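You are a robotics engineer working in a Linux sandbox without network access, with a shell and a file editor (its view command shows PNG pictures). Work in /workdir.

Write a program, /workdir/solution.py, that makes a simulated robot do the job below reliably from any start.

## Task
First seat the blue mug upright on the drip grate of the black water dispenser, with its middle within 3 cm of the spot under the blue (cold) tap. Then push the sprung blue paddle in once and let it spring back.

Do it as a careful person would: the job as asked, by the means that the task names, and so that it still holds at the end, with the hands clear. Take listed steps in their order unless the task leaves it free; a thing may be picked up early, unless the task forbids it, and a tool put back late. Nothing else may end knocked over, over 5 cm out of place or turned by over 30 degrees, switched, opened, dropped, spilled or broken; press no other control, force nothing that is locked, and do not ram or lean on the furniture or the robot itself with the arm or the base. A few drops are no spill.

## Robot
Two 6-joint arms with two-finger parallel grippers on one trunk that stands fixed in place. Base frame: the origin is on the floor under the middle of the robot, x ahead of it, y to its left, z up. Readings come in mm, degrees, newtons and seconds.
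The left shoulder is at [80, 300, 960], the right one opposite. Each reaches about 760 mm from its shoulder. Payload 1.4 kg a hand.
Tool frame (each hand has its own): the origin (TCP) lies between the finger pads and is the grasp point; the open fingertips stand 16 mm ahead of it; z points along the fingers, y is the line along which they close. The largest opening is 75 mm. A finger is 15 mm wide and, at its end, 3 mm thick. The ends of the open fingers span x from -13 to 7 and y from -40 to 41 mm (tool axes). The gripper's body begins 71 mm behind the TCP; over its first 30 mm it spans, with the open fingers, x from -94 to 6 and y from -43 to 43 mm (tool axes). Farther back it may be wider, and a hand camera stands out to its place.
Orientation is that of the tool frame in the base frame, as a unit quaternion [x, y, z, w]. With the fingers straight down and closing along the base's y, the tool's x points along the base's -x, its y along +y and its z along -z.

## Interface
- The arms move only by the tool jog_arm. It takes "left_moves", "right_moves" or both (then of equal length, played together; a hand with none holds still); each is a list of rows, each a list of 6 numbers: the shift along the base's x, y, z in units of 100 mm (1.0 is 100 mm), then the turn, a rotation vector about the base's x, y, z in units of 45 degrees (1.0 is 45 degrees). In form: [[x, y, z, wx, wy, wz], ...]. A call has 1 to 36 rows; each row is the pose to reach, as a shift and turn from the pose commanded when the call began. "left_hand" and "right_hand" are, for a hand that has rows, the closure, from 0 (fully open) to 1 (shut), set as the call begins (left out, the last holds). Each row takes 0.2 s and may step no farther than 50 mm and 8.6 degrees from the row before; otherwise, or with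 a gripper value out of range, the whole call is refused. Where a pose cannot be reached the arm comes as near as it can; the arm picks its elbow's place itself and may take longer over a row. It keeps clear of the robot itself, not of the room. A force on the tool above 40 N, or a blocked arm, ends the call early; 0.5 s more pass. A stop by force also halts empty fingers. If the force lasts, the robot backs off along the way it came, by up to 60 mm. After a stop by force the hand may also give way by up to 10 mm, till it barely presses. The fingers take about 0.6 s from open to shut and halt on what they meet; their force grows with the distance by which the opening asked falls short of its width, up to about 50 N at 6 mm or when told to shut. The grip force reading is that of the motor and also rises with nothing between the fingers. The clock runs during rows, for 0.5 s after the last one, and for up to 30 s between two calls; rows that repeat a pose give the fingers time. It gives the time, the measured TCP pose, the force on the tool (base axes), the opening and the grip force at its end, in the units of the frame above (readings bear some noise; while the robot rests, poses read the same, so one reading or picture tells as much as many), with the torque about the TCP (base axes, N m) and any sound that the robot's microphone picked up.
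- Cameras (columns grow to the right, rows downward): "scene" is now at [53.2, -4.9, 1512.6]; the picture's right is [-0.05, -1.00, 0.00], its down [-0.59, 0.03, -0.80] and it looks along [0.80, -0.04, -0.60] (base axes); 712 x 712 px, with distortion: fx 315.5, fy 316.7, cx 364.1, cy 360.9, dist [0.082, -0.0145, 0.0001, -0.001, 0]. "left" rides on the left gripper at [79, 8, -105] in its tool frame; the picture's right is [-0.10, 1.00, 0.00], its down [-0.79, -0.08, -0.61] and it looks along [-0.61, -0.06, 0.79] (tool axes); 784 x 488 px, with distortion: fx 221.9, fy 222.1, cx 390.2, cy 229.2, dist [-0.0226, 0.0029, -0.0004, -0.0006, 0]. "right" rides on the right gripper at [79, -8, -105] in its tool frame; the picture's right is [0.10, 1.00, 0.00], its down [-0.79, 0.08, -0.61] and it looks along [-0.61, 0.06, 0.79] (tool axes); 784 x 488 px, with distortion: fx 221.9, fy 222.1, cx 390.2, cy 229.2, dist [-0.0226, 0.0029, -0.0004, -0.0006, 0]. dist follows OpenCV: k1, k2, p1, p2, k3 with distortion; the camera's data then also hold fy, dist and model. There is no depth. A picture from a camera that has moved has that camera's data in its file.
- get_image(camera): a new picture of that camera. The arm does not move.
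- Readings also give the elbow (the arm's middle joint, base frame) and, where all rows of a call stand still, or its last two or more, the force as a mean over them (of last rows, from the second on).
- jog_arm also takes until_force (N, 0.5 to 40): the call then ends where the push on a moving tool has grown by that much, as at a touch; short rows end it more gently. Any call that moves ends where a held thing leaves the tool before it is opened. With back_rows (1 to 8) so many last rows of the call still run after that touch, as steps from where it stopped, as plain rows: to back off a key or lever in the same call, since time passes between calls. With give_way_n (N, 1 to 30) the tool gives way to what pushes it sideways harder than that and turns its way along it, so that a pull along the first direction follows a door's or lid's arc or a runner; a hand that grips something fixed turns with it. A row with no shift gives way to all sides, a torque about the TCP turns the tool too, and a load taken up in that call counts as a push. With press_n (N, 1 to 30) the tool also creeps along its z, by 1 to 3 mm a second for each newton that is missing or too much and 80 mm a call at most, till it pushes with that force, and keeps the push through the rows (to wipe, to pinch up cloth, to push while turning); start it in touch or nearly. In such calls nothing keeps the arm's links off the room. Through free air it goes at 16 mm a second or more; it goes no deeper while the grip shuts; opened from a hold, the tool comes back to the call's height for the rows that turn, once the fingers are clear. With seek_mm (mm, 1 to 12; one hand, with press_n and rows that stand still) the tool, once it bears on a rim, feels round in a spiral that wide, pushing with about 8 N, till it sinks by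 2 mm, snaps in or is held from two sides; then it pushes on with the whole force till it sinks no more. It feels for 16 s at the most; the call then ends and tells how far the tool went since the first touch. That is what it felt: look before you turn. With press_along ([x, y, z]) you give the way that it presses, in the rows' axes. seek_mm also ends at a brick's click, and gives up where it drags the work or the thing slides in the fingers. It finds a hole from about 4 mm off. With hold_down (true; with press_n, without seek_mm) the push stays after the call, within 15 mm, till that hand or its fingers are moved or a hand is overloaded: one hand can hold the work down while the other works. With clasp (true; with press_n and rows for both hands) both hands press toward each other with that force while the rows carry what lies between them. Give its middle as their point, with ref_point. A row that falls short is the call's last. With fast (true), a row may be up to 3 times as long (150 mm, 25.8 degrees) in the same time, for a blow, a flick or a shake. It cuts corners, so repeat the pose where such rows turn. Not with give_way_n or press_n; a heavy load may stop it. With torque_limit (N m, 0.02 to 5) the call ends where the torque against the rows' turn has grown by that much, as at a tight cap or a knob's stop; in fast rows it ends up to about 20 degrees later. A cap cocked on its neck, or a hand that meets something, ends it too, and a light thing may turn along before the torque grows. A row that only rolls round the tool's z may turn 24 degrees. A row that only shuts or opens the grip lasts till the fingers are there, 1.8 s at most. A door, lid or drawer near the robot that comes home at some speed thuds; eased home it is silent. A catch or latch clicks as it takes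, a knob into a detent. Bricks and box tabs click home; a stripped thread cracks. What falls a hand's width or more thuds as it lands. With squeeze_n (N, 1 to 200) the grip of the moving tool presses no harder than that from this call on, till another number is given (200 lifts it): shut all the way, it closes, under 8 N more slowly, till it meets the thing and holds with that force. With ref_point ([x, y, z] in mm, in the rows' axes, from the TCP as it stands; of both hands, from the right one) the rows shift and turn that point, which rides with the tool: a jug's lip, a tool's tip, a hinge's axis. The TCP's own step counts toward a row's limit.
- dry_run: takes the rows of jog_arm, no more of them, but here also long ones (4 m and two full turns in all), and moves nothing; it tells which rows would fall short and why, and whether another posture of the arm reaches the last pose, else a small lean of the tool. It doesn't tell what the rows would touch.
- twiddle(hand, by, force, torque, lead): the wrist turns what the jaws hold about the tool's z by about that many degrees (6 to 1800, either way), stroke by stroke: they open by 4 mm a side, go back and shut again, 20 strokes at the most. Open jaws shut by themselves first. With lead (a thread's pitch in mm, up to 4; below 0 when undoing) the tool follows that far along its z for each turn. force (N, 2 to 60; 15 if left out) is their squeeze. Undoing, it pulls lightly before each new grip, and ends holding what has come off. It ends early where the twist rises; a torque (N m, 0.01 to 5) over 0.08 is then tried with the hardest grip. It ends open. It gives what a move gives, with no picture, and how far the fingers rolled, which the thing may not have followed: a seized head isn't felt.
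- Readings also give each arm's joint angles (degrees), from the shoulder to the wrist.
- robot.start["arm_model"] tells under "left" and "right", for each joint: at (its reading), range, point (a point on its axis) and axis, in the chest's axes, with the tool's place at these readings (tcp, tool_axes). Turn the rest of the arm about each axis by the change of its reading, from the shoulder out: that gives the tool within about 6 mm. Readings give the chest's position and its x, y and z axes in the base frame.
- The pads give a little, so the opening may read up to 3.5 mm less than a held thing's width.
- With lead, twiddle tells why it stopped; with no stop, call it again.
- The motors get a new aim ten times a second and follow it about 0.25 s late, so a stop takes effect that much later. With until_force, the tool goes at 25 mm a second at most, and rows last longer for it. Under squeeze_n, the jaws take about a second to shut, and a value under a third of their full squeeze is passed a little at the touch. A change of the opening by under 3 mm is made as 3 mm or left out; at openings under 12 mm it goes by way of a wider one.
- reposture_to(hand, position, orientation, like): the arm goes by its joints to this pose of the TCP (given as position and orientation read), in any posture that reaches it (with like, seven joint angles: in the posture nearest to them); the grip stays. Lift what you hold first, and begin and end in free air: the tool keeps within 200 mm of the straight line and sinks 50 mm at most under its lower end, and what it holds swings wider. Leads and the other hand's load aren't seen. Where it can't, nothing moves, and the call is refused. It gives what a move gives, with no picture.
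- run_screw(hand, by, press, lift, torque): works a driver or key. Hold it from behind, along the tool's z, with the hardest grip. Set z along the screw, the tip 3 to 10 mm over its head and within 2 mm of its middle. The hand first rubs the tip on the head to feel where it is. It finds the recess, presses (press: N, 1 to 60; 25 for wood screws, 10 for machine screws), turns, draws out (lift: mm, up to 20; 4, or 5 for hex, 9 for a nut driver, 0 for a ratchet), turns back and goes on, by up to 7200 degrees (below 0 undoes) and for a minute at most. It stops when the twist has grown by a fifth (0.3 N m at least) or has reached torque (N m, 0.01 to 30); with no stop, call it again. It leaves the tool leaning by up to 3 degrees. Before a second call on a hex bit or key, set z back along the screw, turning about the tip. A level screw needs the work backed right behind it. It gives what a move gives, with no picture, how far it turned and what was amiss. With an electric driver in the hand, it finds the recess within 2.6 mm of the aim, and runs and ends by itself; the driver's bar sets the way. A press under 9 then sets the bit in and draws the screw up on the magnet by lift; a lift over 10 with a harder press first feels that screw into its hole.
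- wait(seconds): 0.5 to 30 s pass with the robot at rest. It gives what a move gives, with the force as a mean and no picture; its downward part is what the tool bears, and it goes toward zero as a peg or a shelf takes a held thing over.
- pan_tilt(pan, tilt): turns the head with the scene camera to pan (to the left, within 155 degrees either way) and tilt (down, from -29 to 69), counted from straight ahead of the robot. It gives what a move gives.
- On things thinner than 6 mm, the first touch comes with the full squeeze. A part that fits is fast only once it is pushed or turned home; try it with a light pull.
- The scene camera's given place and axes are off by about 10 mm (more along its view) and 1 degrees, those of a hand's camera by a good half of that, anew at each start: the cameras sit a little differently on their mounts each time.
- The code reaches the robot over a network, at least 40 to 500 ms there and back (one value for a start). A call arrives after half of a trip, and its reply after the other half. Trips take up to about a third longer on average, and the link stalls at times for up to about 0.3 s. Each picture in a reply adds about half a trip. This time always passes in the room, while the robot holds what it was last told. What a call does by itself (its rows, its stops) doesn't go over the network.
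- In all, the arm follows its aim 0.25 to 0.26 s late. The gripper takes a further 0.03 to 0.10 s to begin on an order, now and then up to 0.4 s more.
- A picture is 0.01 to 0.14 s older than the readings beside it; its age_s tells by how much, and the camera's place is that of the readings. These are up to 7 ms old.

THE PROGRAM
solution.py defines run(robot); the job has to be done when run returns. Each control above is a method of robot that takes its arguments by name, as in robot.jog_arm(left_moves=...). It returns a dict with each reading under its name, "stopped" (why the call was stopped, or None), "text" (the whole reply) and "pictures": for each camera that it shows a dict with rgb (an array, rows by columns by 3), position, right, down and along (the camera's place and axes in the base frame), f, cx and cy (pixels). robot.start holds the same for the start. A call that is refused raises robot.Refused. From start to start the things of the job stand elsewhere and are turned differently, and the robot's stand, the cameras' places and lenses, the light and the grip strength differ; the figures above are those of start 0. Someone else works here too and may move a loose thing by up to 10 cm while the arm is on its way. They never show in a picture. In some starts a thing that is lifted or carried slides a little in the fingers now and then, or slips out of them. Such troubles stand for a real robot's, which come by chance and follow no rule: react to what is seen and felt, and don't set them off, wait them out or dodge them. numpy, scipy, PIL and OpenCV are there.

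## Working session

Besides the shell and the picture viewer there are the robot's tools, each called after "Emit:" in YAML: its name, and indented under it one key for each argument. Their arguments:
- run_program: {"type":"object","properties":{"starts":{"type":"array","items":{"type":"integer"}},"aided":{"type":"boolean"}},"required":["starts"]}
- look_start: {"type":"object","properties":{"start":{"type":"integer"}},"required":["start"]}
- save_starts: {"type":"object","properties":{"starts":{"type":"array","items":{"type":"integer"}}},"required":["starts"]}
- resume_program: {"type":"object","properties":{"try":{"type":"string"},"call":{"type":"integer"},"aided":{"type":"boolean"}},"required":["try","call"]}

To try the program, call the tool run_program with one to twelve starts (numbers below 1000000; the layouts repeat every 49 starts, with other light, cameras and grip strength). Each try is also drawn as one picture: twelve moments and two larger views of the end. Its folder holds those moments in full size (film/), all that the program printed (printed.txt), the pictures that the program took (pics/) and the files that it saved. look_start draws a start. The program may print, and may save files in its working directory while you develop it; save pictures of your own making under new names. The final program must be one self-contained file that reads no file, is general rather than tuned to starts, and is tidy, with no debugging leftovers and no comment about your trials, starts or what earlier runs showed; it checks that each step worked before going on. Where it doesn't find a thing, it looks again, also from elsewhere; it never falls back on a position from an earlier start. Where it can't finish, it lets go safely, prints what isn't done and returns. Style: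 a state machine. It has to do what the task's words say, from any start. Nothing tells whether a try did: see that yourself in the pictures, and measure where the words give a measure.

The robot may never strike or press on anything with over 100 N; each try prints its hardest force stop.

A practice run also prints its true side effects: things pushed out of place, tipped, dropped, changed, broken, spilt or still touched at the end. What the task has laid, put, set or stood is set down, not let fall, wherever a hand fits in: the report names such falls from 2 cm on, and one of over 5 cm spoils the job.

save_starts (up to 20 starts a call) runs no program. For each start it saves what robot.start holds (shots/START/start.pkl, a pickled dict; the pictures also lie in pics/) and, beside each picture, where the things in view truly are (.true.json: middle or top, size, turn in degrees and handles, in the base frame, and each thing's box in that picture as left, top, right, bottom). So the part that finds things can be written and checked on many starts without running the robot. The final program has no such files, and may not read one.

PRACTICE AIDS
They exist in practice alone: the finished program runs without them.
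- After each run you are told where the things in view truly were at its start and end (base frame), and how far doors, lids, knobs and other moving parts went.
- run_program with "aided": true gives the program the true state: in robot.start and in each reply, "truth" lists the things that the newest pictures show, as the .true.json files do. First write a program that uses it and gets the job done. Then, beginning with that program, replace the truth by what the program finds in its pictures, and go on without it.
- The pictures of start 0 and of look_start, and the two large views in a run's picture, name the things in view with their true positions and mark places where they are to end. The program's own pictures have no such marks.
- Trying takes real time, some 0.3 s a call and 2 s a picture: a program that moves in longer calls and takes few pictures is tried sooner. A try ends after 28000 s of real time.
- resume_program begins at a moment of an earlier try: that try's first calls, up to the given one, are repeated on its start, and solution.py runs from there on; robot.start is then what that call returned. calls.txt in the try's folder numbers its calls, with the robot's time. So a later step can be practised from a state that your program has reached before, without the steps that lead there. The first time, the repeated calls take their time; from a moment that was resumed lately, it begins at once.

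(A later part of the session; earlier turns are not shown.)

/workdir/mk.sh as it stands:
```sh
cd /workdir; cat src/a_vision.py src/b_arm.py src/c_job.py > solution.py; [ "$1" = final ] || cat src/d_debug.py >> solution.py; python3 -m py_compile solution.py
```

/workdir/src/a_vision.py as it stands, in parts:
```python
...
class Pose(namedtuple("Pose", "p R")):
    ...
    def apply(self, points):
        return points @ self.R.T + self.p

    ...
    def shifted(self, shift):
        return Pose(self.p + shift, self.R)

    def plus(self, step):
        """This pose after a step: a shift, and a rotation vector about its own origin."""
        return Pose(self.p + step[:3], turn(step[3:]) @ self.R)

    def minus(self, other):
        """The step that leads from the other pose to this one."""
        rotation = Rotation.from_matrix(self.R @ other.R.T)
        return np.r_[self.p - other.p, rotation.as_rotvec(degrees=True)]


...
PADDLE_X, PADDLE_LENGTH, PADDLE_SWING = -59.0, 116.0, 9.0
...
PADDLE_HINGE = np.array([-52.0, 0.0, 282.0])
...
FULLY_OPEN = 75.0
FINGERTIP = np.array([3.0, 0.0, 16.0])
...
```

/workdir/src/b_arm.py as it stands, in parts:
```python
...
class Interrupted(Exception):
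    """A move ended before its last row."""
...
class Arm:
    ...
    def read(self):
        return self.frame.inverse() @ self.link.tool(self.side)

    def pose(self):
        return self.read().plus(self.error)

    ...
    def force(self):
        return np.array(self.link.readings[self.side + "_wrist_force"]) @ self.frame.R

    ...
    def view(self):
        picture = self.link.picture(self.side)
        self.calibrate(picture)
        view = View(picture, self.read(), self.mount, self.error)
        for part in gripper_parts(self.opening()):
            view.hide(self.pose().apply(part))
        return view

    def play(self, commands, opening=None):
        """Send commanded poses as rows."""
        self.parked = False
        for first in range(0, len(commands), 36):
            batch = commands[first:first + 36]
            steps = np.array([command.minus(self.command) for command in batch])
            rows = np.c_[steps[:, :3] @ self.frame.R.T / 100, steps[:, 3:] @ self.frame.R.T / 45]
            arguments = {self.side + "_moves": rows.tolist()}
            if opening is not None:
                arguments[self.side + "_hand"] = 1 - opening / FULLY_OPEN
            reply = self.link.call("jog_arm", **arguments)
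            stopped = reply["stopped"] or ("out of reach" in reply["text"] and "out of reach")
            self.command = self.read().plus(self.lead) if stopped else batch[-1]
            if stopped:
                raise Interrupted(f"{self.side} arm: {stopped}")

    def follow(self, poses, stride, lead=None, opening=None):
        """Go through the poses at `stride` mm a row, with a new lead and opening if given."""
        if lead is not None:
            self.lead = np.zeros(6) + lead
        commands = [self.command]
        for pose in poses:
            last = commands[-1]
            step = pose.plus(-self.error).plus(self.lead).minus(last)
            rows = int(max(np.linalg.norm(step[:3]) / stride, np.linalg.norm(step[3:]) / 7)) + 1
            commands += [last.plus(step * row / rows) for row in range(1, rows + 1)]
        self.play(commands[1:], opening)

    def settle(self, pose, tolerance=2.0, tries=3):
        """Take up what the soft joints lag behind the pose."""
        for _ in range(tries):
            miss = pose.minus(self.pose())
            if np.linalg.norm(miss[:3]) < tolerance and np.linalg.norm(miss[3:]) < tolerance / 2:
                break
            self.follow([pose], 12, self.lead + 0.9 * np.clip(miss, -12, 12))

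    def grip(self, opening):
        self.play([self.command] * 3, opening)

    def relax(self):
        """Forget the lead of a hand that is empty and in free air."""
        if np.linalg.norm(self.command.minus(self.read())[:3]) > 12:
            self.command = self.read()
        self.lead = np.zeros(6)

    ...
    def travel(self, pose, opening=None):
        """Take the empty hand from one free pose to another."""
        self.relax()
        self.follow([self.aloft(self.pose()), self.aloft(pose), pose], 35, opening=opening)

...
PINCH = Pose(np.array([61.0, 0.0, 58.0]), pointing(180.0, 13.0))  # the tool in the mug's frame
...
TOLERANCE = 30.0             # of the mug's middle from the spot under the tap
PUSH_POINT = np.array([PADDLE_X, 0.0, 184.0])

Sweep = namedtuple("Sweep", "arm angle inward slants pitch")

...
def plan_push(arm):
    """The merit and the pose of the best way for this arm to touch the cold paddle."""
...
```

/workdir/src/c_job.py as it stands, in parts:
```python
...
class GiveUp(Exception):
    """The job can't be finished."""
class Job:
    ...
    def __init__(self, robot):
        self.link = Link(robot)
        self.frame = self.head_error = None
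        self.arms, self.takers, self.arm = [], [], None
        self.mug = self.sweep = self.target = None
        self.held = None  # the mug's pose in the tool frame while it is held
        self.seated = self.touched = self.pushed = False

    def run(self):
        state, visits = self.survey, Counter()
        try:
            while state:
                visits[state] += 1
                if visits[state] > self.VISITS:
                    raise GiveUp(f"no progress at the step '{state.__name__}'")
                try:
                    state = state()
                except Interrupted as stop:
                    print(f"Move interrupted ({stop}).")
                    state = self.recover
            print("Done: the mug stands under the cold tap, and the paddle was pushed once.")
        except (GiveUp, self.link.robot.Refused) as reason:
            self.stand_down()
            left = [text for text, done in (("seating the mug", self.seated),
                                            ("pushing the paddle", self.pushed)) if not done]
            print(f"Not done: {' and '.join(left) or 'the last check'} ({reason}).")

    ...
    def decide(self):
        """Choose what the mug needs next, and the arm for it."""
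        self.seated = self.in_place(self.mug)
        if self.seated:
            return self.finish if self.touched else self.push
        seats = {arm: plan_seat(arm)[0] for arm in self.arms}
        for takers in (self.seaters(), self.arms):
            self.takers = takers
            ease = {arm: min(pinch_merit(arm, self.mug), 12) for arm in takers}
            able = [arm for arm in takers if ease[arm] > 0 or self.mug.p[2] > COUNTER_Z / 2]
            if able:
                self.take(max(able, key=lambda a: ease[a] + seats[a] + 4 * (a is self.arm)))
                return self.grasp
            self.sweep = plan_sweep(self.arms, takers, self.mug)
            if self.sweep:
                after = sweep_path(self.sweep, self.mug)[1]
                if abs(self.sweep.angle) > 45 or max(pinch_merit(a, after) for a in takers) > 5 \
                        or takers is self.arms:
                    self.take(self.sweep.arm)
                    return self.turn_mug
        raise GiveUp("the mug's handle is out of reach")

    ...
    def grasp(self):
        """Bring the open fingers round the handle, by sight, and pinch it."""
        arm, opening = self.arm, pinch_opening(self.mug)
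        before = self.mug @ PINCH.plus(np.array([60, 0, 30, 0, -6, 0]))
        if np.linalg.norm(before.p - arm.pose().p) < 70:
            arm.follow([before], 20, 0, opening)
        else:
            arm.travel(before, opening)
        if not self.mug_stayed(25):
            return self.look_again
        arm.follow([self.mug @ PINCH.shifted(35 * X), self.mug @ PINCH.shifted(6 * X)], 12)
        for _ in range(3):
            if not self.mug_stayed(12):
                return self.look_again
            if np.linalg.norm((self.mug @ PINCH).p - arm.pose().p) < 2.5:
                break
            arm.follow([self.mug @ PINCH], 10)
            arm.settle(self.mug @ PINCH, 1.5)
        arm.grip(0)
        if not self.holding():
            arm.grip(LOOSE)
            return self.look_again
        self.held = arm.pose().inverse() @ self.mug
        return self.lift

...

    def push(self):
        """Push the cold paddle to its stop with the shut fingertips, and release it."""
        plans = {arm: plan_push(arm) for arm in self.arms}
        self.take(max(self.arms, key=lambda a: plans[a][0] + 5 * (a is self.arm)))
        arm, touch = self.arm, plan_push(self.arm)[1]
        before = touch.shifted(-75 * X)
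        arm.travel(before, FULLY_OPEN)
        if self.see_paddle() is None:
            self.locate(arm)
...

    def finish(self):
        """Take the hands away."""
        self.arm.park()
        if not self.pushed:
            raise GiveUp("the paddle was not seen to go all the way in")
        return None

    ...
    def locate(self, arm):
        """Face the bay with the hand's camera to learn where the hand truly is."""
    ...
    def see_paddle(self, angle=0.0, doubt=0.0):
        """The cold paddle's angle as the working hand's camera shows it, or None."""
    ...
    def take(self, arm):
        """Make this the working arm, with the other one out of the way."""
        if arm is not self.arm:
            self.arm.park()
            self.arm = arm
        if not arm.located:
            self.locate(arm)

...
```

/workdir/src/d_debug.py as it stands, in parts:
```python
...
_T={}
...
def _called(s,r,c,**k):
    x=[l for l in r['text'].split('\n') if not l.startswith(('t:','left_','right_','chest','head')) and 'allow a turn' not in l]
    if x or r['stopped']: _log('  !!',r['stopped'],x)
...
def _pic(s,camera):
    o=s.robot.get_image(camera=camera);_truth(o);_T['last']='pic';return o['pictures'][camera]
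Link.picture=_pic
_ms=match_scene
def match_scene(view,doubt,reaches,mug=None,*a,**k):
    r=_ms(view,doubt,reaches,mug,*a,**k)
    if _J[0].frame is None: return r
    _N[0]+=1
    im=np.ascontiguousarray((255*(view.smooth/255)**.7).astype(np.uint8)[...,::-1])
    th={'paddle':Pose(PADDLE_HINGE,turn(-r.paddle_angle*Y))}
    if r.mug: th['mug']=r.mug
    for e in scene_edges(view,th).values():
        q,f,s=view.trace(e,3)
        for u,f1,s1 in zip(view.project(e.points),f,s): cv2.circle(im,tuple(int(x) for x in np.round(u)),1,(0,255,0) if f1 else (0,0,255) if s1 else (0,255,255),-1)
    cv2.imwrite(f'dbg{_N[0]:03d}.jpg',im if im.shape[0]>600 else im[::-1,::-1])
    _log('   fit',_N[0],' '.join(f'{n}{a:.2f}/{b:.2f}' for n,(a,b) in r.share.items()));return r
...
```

View /workdir/dev/o.png

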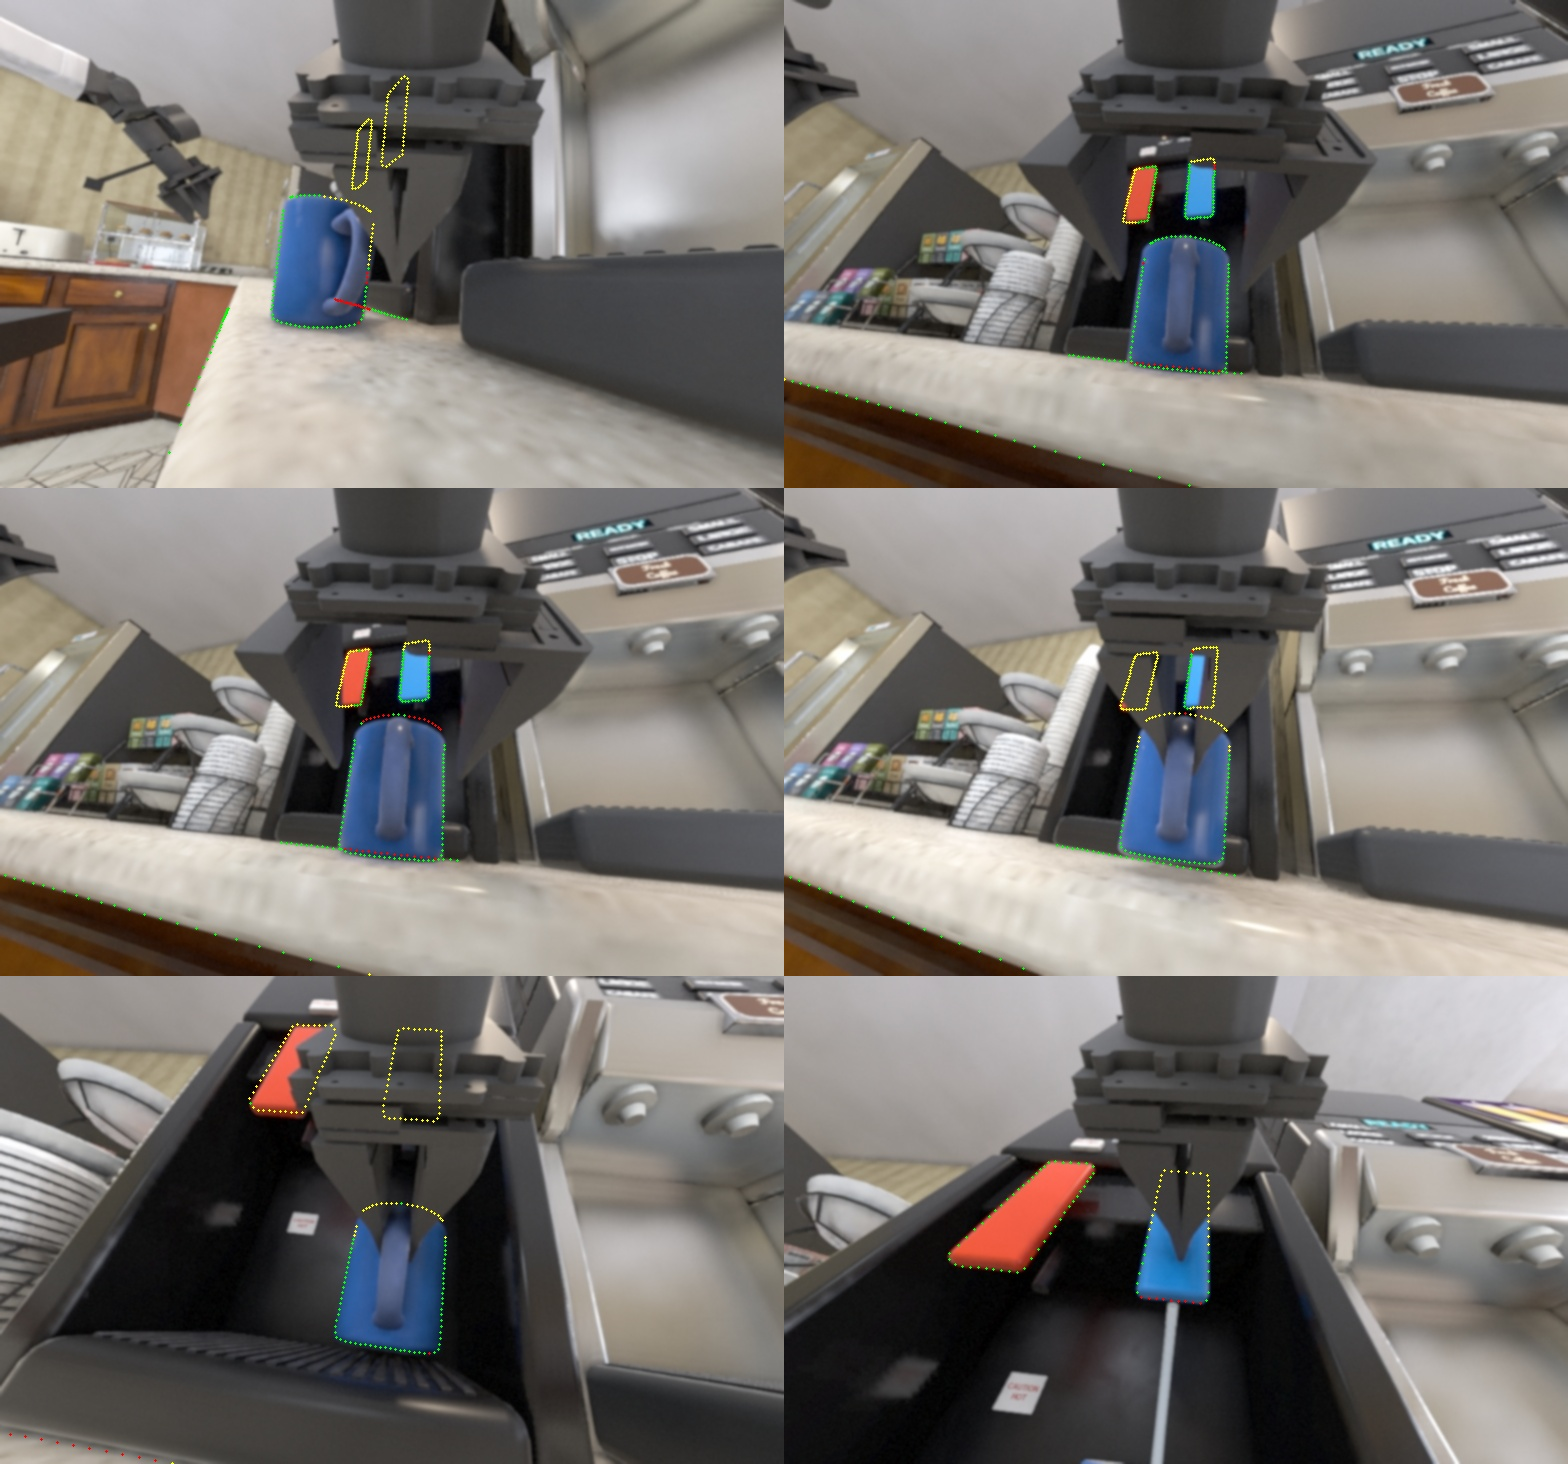

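```bash
cd /workdir; python3 - <<'E'
p='src/b_arm.py';s=open(p).read()
a=s.index('            stopped = reply["stopped"]');b=s.index('    def follow(')
s=s[:a]+'''            if reply["stopped"]:
                self.lead = np.zeros(6)
            if reply["stopped"] or "out of reach" in reply["text"]:
                self.command = self.read().plus(self.lead)
                raise Interrupted(reply["stopped"] or f"{self.side} hand out of reach")
            self.command = batch[-1]

'''+s[b:]
a=s.index('    def settle(');b=s.index('    def grip(')
s=s[:a]+'''    def settle(self, pose, tolerance=2.0, tries=3):
        """Take up what the soft joints lag behind the pose.

        The wrist sticks in small moves, so the arm is swung about its shoulder as a whole.
        """
        for _ in range(tries):
            shift, twist = np.split(np.clip(pose.minus(self.pose()), -15, 15), 2)
            twist *= max(0, 1 - 2 / (np.linalg.norm(twist) + 1e-9))
            if np.linalg.norm(shift) < tolerance and np.linalg.norm(twist) < 1.5:
                break
            lever = pose.p - self.root
            twist += np.degrees(np.cross(lever, shift) / (lever @ lever))
            command = self.command.plus(np.r_[shift, twist])
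            self.follow([pose], 10, command.minus(pose.plus(-self.error)))

'''+s[b:]
open(p,'w').write(s)
p='src/c_job.py';s=open(p).read()
s=s.replace('''            arm.follow([self.mug @ PINCH], 10)
''','')
a=s.index('    def push(');b=s.index('    def finish(')
s=s[:a]+'''    def aim(self):
        """Bring the shut fingertips just before the cold paddle, by sight."""
        self.take(max(self.arms, key=lambda a: plan_push(a)[0] + 5 * (a is self.arm)))
        arm, self.touch = self.arm, plan_push(self.arm)[1]
        arm.travel(self.touch.shifted(-75 * X), FULLY_OPEN)
        if self.see_paddle() is None:
            self.locate(arm)
            return self.aim
        near = self.touch.shifted(-10 * X)
        arm.follow([self.touch.shifted(-45 * X), near], 12, opening=0)
        self.see_paddle()
        arm.settle(near, 3)
        return self.push

    def push(self):
        """Push the paddle in, harder step by step, until it is seen or felt to be at its stop."""
        arm, angle = self.arm, 0.0
        self.touched = True
        at_rest = self.see_paddle(0, 3) or 0.0
        further = (self.touch.p - arm.pose().p)[0] + PUSH_LEVER * np.radians(PADDLE_SWING) + 4
        for _ in range(8):
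            arm.advance(further * X, 4)
            depth = (arm.pose().apply(FINGERTIP) - PUSH_POINT)[0]
            before, angle = angle, np.clip(np.degrees(depth / PUSH_LEVER), 0, PADDLE_SWING)
            seen = self.see_paddle(angle, 3)
            angle = angle if seen is None else seen - at_rest
            self.pushed = angle > PADDLE_SWING - 2.5
            if angle > PADDLE_SWING - 0.5 or (self.pushed and angle < before + 0.4) \\
                    or np.linalg.norm(arm.force()) > 34:
                break
            further = 4 + 0.6 * PUSH_LEVER * np.radians(PADDLE_SWING - angle)
        return self.release

    def release(self):
        """Draw the fingers back and see the paddle return."""
        self.pressing = False
        self.arm.follow([self.touch.shifted(-10 * X)], 7, 0)
        self.arm.follow([self.touch.shifted(-75 * X)], 20)
        if (self.see_paddle(0, 4) or 0.0) > 3:
            raise GiveUp("the paddle did not spring back")
        return self.search

'''+s[b:]
s=s.replace("return self.finish if self.touched else self.push","return self.finish if self.touched else self.aim")
s=s.replace("        self.pressing = False\n","")
s=s.replace("                    state = self.recover\n","                    state = self.release if state == self.push else self.recover\n")
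s=s.replace("self.mug = self.sweep = self.target = None","self.mug = self.sweep = self.target = self.touch = None")
open(p,'w').write(s)
p='src/b_arm.py';s=open(p).read()
s=s.replace('''PUSH_POINT = np.array([PADDLE_X, 0.0, 184.0])
''','''PUSH_POINT = np.array([PADDLE_X, 0.0, 184.0])
PUSH_LEVER = PADDLE_HINGE[2] - PUSH_POINT[2]
''')
s=s.replace('''    def grip(self''','''    def advance(self, shift, stride):
        """Move the command on by a shift, whatever the hand meets."""
        rows = int(np.linalg.norm(shift) / stride) + 1
        self.play([self.command.shifted(shift * row / rows) for row in range(1, rows + 1)])

    def grip(self''')
open(p,'w').write(s)
p='src/d_debug.py';s=open(p).read()
s=s.replace("('t:','left_','right_','chest','head')","('t:','left_','right_','chest','head','stops so')")
s=s.replace("    r=_ms(view,doubt,reaches,mug,*a,**k)\n","    e0=view.error.copy();r=_ms(view,doubt,reaches,mug,*a,**k)\n")
s=s.replace("    _N[0]+=1\n","""    _N[0]+=1
    _pk.dump(dict(pic=_T['pic'],carrier=tuple(view.carrier),mount=tuple(view.mount),e0=e0,e=view.error,vis=np.packbits(view.visible>.5),mug0=mug and tuple(mug),mug=r.mug and tuple(r.mug),held=bool(_J[0].held),doubt=doubt,reaches=reaches,a=a,k=k,T={n:_T.get(n) for n in('mug','cold water drip grate','cold water paddle')}),open(f'fit{_N[0]:03d}.pkl','wb'))
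""")
s=s.replace("_T['last']='pic';","_T['last']='pic';_T['pic']=o['pictures'][camera];")
open(p,'w').write(s)
E
sh mk.sh
```

```text
(no output)
```

Emit:
run_program:
  starts: [0,4,12,39]
  aided: true

```text
start 0: the program ran to its end; ended at 109 s after 78 calls; force stops 1, the hardest at 40 N; side effects: none; picture: runs/011_start0/film.png
truly, at the start (base frame, mm): mug middle [600.0, 87.0, 968.0], turned -92.0 degrees; cold water drip grate top [766.0, -4.0, 961.0], turned -92.0 degrees; cold water paddle middle [712.0, -2.0, 1184.0], turned to -0.0 degrees (shut 0.0, open 9.0); cup lid middle [761.0, 330.0, 932.0], turned 95.0 degrees; cup lid middle [761.0, 330.0, 941.0], turned 20.0 degrees; cup lid middle [761.0, 330.0, 949.0], turned 132.0 degrees; cup lid middle [761.0, 330.0, 958.0], turned 78.0 degrees; cup lid middle [761.0, 330.0, 967.0], turned 164.0 degrees; cup lid middle [761.0, 330.0, 976.0], turned -162.0 degrees; cup lid middle [761.0, 330.0, 985.0], turned -62.0 degrees; cup lid middle [761.0, 330.0, 994.0], turned -161.0 degrees; cup lid middle [761.0, 330.0, 1003.0], turned -136.0 degrees; coffee drawer middle [757.0, -275.0, 755.0], slid to 0.0 (shut 0.0, open 360.0); cup lid middle [761.0, 330.0, 1012.0], turned 125.0 degrees; cup lid middle [761.0, 330.0, 1021.0], turned -132.0 degrees; cup lid middle [761.0, 330.0, 1030.0], turned 97.0 degrees
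truly, at the end (base frame, mm): mug middle [758.0, -2.0, 1008.0], turned -161.0 degrees; cold water drip grate top [766.0, -4.0, 961.0], turned -92.0 degrees; cold water paddle middle [712.0, -2.0, 1184.0], turned to -0.0 degrees (shut 0.0, open 9.0)
truly, parts that move: cold water paddle turns from 0 (shut) to 9 (open) degrees: -0 at the start, -0 to 8.1 on the way, -0 at the end; coffee drawer slides from 0 (shut) to 360 (open) mm: 0 at the start, 0 to 0 on the way, 0 at the end; hot water paddle turns from 0 (shut) to 9 (open) degrees: -0 at the start, -0 to -0 on the way, -0 at the end; hot water safety key slides from 0 (shut) to 3 (open) mm: -0 at the start, -0 to -0 on the way, -0 at the end; cup drawer slides from 0 (shut) to 360 (open) mm: 0 at the start, 0 to 0 on the way, 0 at the end; carafe regular key slides from 0 (shut) to 3 (open) mm: -0 at the start, -0 to -0 on the way, -0 at the end; large regular key slides from 0 (shut) to 3 (open) mm: -0 at the start, -0 to -0 on the way, -0 at the end; small regular key slides from 0 (shut) to 3 (open) mm: -0 at the start, -0 to -0 on the way, -0 at the end
Move interrupted (left hand out of reach).
Move interrupted (left hand out of reach).
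Move interrupted (left hand out of reach).
Move interrupted (left hand out of reach).
Move interrupted (left hand out of reach).
Move interrupted (stopped in row 8 (left hand): the force on the tool passed its limit at 40 N (the readings are from after the stop); the commanded pose is now the measured one).
Not done: pushing the paddle (the paddle was not seen to go all the way in).

start 4: the program ran to its end; ended at 105 s after 86 calls; force stops 0; side effects: none; picture: runs/011_start4/film.png
truly, at the start (base frame, mm): mug middle [581.0, -44.0, 964.0], turned -88.0 degrees; cold water drip grate top [682.0, -123.0, 956.0], turned -88.0 degrees; cold water paddle middle [628.0, -125.0, 1180.0], turned to -0.0 degrees (shut 0.0, open 9.0); cup lid middle [654.0, 210.0, 927.0], turned 99.0 degrees; cup lid middle [654.0, 210.0, 936.0], turned 24.0 degrees; cup lid middle [654.0, 210.0, 945.0], turned 136.0 degrees; cup lid middle [654.0, 210.0, 954.0], turned 82.0 degrees; cup lid middle [654.0, 210.0, 963.0], turned 168.0 degrees; cup lid middle [654.0, 210.0, 972.0], turned -158.0 degrees; cup lid middle [654.0, 210.0, 981.0], turned -58.0 degrees; cup lid middle [654.0, 210.0, 989.0], turned -157.0 degrees; cup lid middle [654.0, 210.0, 998.0], turned -132.0 degrees; cup lid middle [654.0, 210.0, 1007.0], turned 129.0 degrees; cup lid middle [654.0, 210.0, 1016.0], turned -128.0 degrees; cup lid middle [654.0, 210.0, 1025.0], turned 101.0 degrees; cup lid middle [654.0, 210.0, 1034.0], turned 172.0 degrees
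truly, at the end (base frame, mm): mug middle [673.0, -126.0, 1004.0], turned -178.0 degrees; cold water drip grate top [682.0, -123.0, 956.0], turned -88.0 degrees; cold water paddle middle [628.0, -125.0, 1180.0], turned to -0.0 degrees (shut 0.0, open 9.0); creamer cup middle [698.0, 441.0, 992.0], turned 120.0 degrees; creamer cup middle [697.0, 478.0, 987.0], turned 2.0 degrees; tea sachet middle [603.0, 699.0, 957.0], turned -88.0 degrees; creamer cup middle [702.0, 521.0, 991.0], turned -19.0 degrees; creamer cup middle [711.0, 500.0, 1010.0], turned -67.0 degrees; tea sachet middle [608.0, 700.0, 957.0], turned -88.0 degrees; tea sachet middle [612.0, 699.0, 957.0], turned -88.0 degrees; cup lid middle [654.0, 210.0, 1070.0], turned -24.0 degrees; cup lid middle [654.0, 210.0, 1061.0], turned -171.0 degrees; tea sachet middle [616.0, 700.0, 957.0], turned -88.0 degrees; cup lid middle [654.0, 210.0, 1052.0], turned -167.0 degrees; tea sachet middle [637.0, 700.0, 1028.0], turned -88.0 degrees; cup lid middle [654.0, 210.0, 1043.0], turned 59.0 degrees
truly, parts that move: cold water paddle turns from 0 (shut) to 9 (open) degrees: -0 at the start, -0 to 9 on the way, -0 at the end; coffee drawer slides from 0 (shut) to 360 (open) mm: 0 at the start, 0 to 0 on the way, 0 at the end; hot water paddle turns from 0 (shut) to 9 (open) degrees: -0 at the start, -0 to -0 on the way, -0 at the end; hot water safety key slides from 0 (shut) to 3 (open) mm: -0 at the start, -0 to -0 on the way, -0 at the end; carafe regular key slides from 0 (shut) to 3 (open) mm: -0 at the start, -0 to -0 on the way, -0 at the end; cup drawer slides from 0 (shut) to 360 (open) mm: 0 at the start, 0 to 0 on the way, 0 at the end; large regular key slides from 0 (shut) to 3 (open) mm: -0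 at the start, -0 to -0 on the way, -0 at the end; small regular key slides from 0 (shut) to 3 (open) mm: -0 at the start, -0 to -0 on the way, -0 at the end
Done: the mug stands under the cold tap, and the paddle was pushed once.

start 12: the program ran to its end; ended at 172 s after 121 calls; force stops 0; side effects: none; picture: runs/011_start12/film.png
truly, at the start (base frame, mm): mug middle [567.0, -163.0, 974.0], turned -93.0 degrees; cold water drip grate top [717.0, 208.0, 966.0], turned -93.0 degrees; cold water paddle middle [663.0, 212.0, 1190.0], turned to -0.0 degrees (shut 0.0, open 9.0); stirrer pot middle [669.0, -379.0, 994.0], turned -113.0 degrees; stirrer middle [665.0, -393.0, 995.0], turned 114.0 degrees; stirrer middle [695.0, -396.0, 999.0], turned 146.0 degrees; cup drawer middle [728.0, 381.0, 761.0], slid to 0.0 (shut 0.0, open 360.0); juice drawer middle [676.0, -501.0, 761.0], slid to 0.0 (shut 0.0, open 360.0); coffee drawer middle [702.0, -62.0, 761.0], slid to 0.0 (shut 0.0, open 360.0); cup lid middle [718.0, 543.0, 937.0], turned 94.0 degrees; cup lid middle [718.0, 543.0, 946.0], turned 18.0 degrees; cup lid middle [718.0, 543.0, 955.0], turned 131.0 degrees; hot water paddle middle [669.0, 315.0, 1190.0], turned to -0.0 degrees (shut 0.0, open 9.0); cup lid middle [718.0, 543.0, 964.0], turned 77.0 degrees; cup lid middle [718.0, 543.0, 973.0], turned 163.0 degrees; cup lid middle [718.0, 543.0, 982.0], turned -163.0 degrees
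truly, at the end (base frame, mm): mug middle [567.0, -163.0, 974.0], turned -93.0 degrees; cold water drip grate top [717.0, 208.0, 966.0], turned -93.0 degrees; cold water paddle middle [663.0, 212.0, 1190.0], turned to -0.0 degrees (shut 0.0, open 9.0); plastic tumbler middle [549.0, -720.0, 1058.0], turned 123.0 degrees; plastic tumbler middle [549.0, -720.0, 1073.0], turned -57.0 degrees; plastic tumbler middle [549.0, -720.0, 1042.0], turned 159.0 degrees; plastic tumbler middle [549.0, -720.0, 1089.0], turned -57.0 degrees; plastic tumbler middle [549.0, -720.0, 1026.0], turned 159.0 degrees; plastic tumbler middle [549.0, -720.0, 1105.0], turned 159.0 degrees; plastic tumbler middle [549.0, -720.0, 1010.0], turned 15.0 degrees; plastic tumbler middle [549.0, -720.0, 1121.0], turned 159.0 degrees; plastic tumbler middle [549.0, -720.0, 994.0], turned -21.0 degrees; plastic tumbler middle [549.0, -720.0, 1137.0], turned -165.0 degrees; stirrer middle [665.0, -393.0, 995.0], turned 114.0 degrees; plastic tumbler middle [549.0, -720.0, 978.0], turned -165.0 degrees; plastic tumbler middle [549.0, -720.0, 1153.0], turned 159.0 degrees
truly, parts that move: cold water paddle turns from 0 (shut) to 9 (open) degrees: -0 at the start, -0 to -0 on the way, -0 at the end; cup drawer slides from 0 (shut) to 360 (open) mm: 0 at the start, 0 to 0 on the way, 0 at the end; juice drawer slides from 0 (shut) to 360 (open) mm: 0 at the start, 0 to 0 on the way, 0 at the end; coffee drawer slides from 0 (shut) to 360 (open) mm: 0 at the start, 0 to 0 on the way, 0 at the end; hot water paddle turns from 0 (shut) to 9 (open) degrees: -0 at the start, -0 to -0 on the way, -0 at the end; hot water safety key slides from 0 (shut) to 3 (open) mm: -0 at the start, -0 to -0 on the way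, -0 at the end; carafe regular key slides from 0 (shut) to 3 (open) mm: -0 at the start, -0 to -0 on the way, -0 at the end; large regular key slides from 0 (shut) to 3 (open) mm: -0 at the start, -0 to -0 on the way, -0 at the end
Not done: seating the mug and pushing the paddle (no progress at the step 'decide').

start 39: the program ran to its end; ended at 98 s after 78 calls; force stops 0; side effects: none; picture: runs/011_start39/film.png
truly, at the start (base frame, mm): mug middle [472.0, -211.0, 967.0], turned -96.0 degrees; cold water drip grate top [675.0, -40.0, 959.0], turned -96.0 degrees; cold water paddle middle [622.0, -35.0, 1183.0], turned to -0.0 degrees (shut 0.0, open 9.0); cup lid middle [691.0, 294.0, 930.0], turned 92.0 degrees; cup lid middle [691.0, 294.0, 939.0], turned 16.0 degrees; cup lid middle [691.0, 294.0, 948.0], turned 128.0 degrees; cup lid middle [691.0, 294.0, 957.0], turned 75.0 degrees; cup lid middle [691.0, 294.0, 966.0], turned 161.0 degrees; cup lid middle [691.0, 294.0, 975.0], turned -166.0 degrees; cup lid middle [691.0, 294.0, 984.0], turned -65.0 degrees; cup lid middle [691.0, 294.0, 993.0], turned -165.0 degrees; cup lid middle [691.0, 294.0, 1001.0], turned -139.0 degrees; cup lid middle [691.0, 294.0, 1010.0], turned 122.0 degrees; cup lid middle [691.0, 294.0, 1019.0], turned -136.0 degrees; cup lid middle [691.0, 294.0, 1028.0], turned 93.0 degrees; cup lid middle [691.0, 294.0, 1037.0], turned 165.0 degrees
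truly, at the end (base frame, mm): mug middle [673.0, -43.0, 1007.0], turned 175.0 degrees; cold water drip grate top [675.0, -40.0, 959.0], turned -96.0 degrees; cold water paddle middle [622.0, -35.0, 1183.0], turned to -0.0 degrees (shut 0.0, open 9.0); stirrer pot middle [603.0, -625.0, 987.0], turned -116.0 degrees; stirrer middle [598.0, -639.0, 988.0], turned 111.0 degrees; stirrer middle [601.0, -655.0, 993.0], turned 92.0 degrees; carafe decaf key middle [574.0, -480.0, 1351.0], slid to -0.0 (shut 0.0, open 3.0); stirrer middle [627.0, -643.0, 993.0], turned 143.0 degrees; coffee stop key middle [585.0, -371.0, 1359.0], slid to -0.0 (shut 0.0, open 3.0); cup lid middle [691.0, 294.0, 1064.0], turned -178.0 degrees; cup lid middle [691.0, 294.0, 1073.0], turned -31.0 degrees; cup lid middle [691.0, 294.0, 1055.0], turned -175.0 degrees; cup lid middle [691.0, 294.0, 1046.0], turned 52.0 degrees; cup lid middle [691.0, 294.0, 1037.0], turned 165.0 degrees; cup lid middle [691.0, 294.0, 1028.0], turned 93.0 degrees; cup lid middle [691.0, 294.0, 1019.0], turned -136.0 degrees
truly, parts that move: cold water paddle turns from 0 (shut) to 9 (open) degrees: -0 at the start, -0 to 8.6 on the way, -0 at the end; coffee drawer slides from 0 (shut) to 360 (open) mm: 0 at the start, 0 to 0 on the way, 0 at the end; carafe decaf key slides from 0 (shut) to 3 (open) mm: -0 at the start, -0 to -0 on the way, -0 at the end; coffee stop key slides from 0 (shut) to 3 (open) mm: -0 at the start, -0 to -0 on the way, -0 at the end; hot water paddle turns from 0 (shut) to 9 (open) degrees: -0 at the start, -0 to -0 on the way, -0 at the end; hot water safety key slides from 0 (shut) to 3 (open) mm: -0 at the start, -0 to -0 on the way, -0 at the end; carafe regular key slides from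 0 (shut) to 3 (open) mm: -0 at the start, -0 to -0 on the way, -0 at the end; large regular key slides from 0 (shut) to 3 (open) mm: -0 at the start, -0 to -0 on the way, -0 at the end
Done: the mug stands under the cold tap, and the paddle was pushed once.
```

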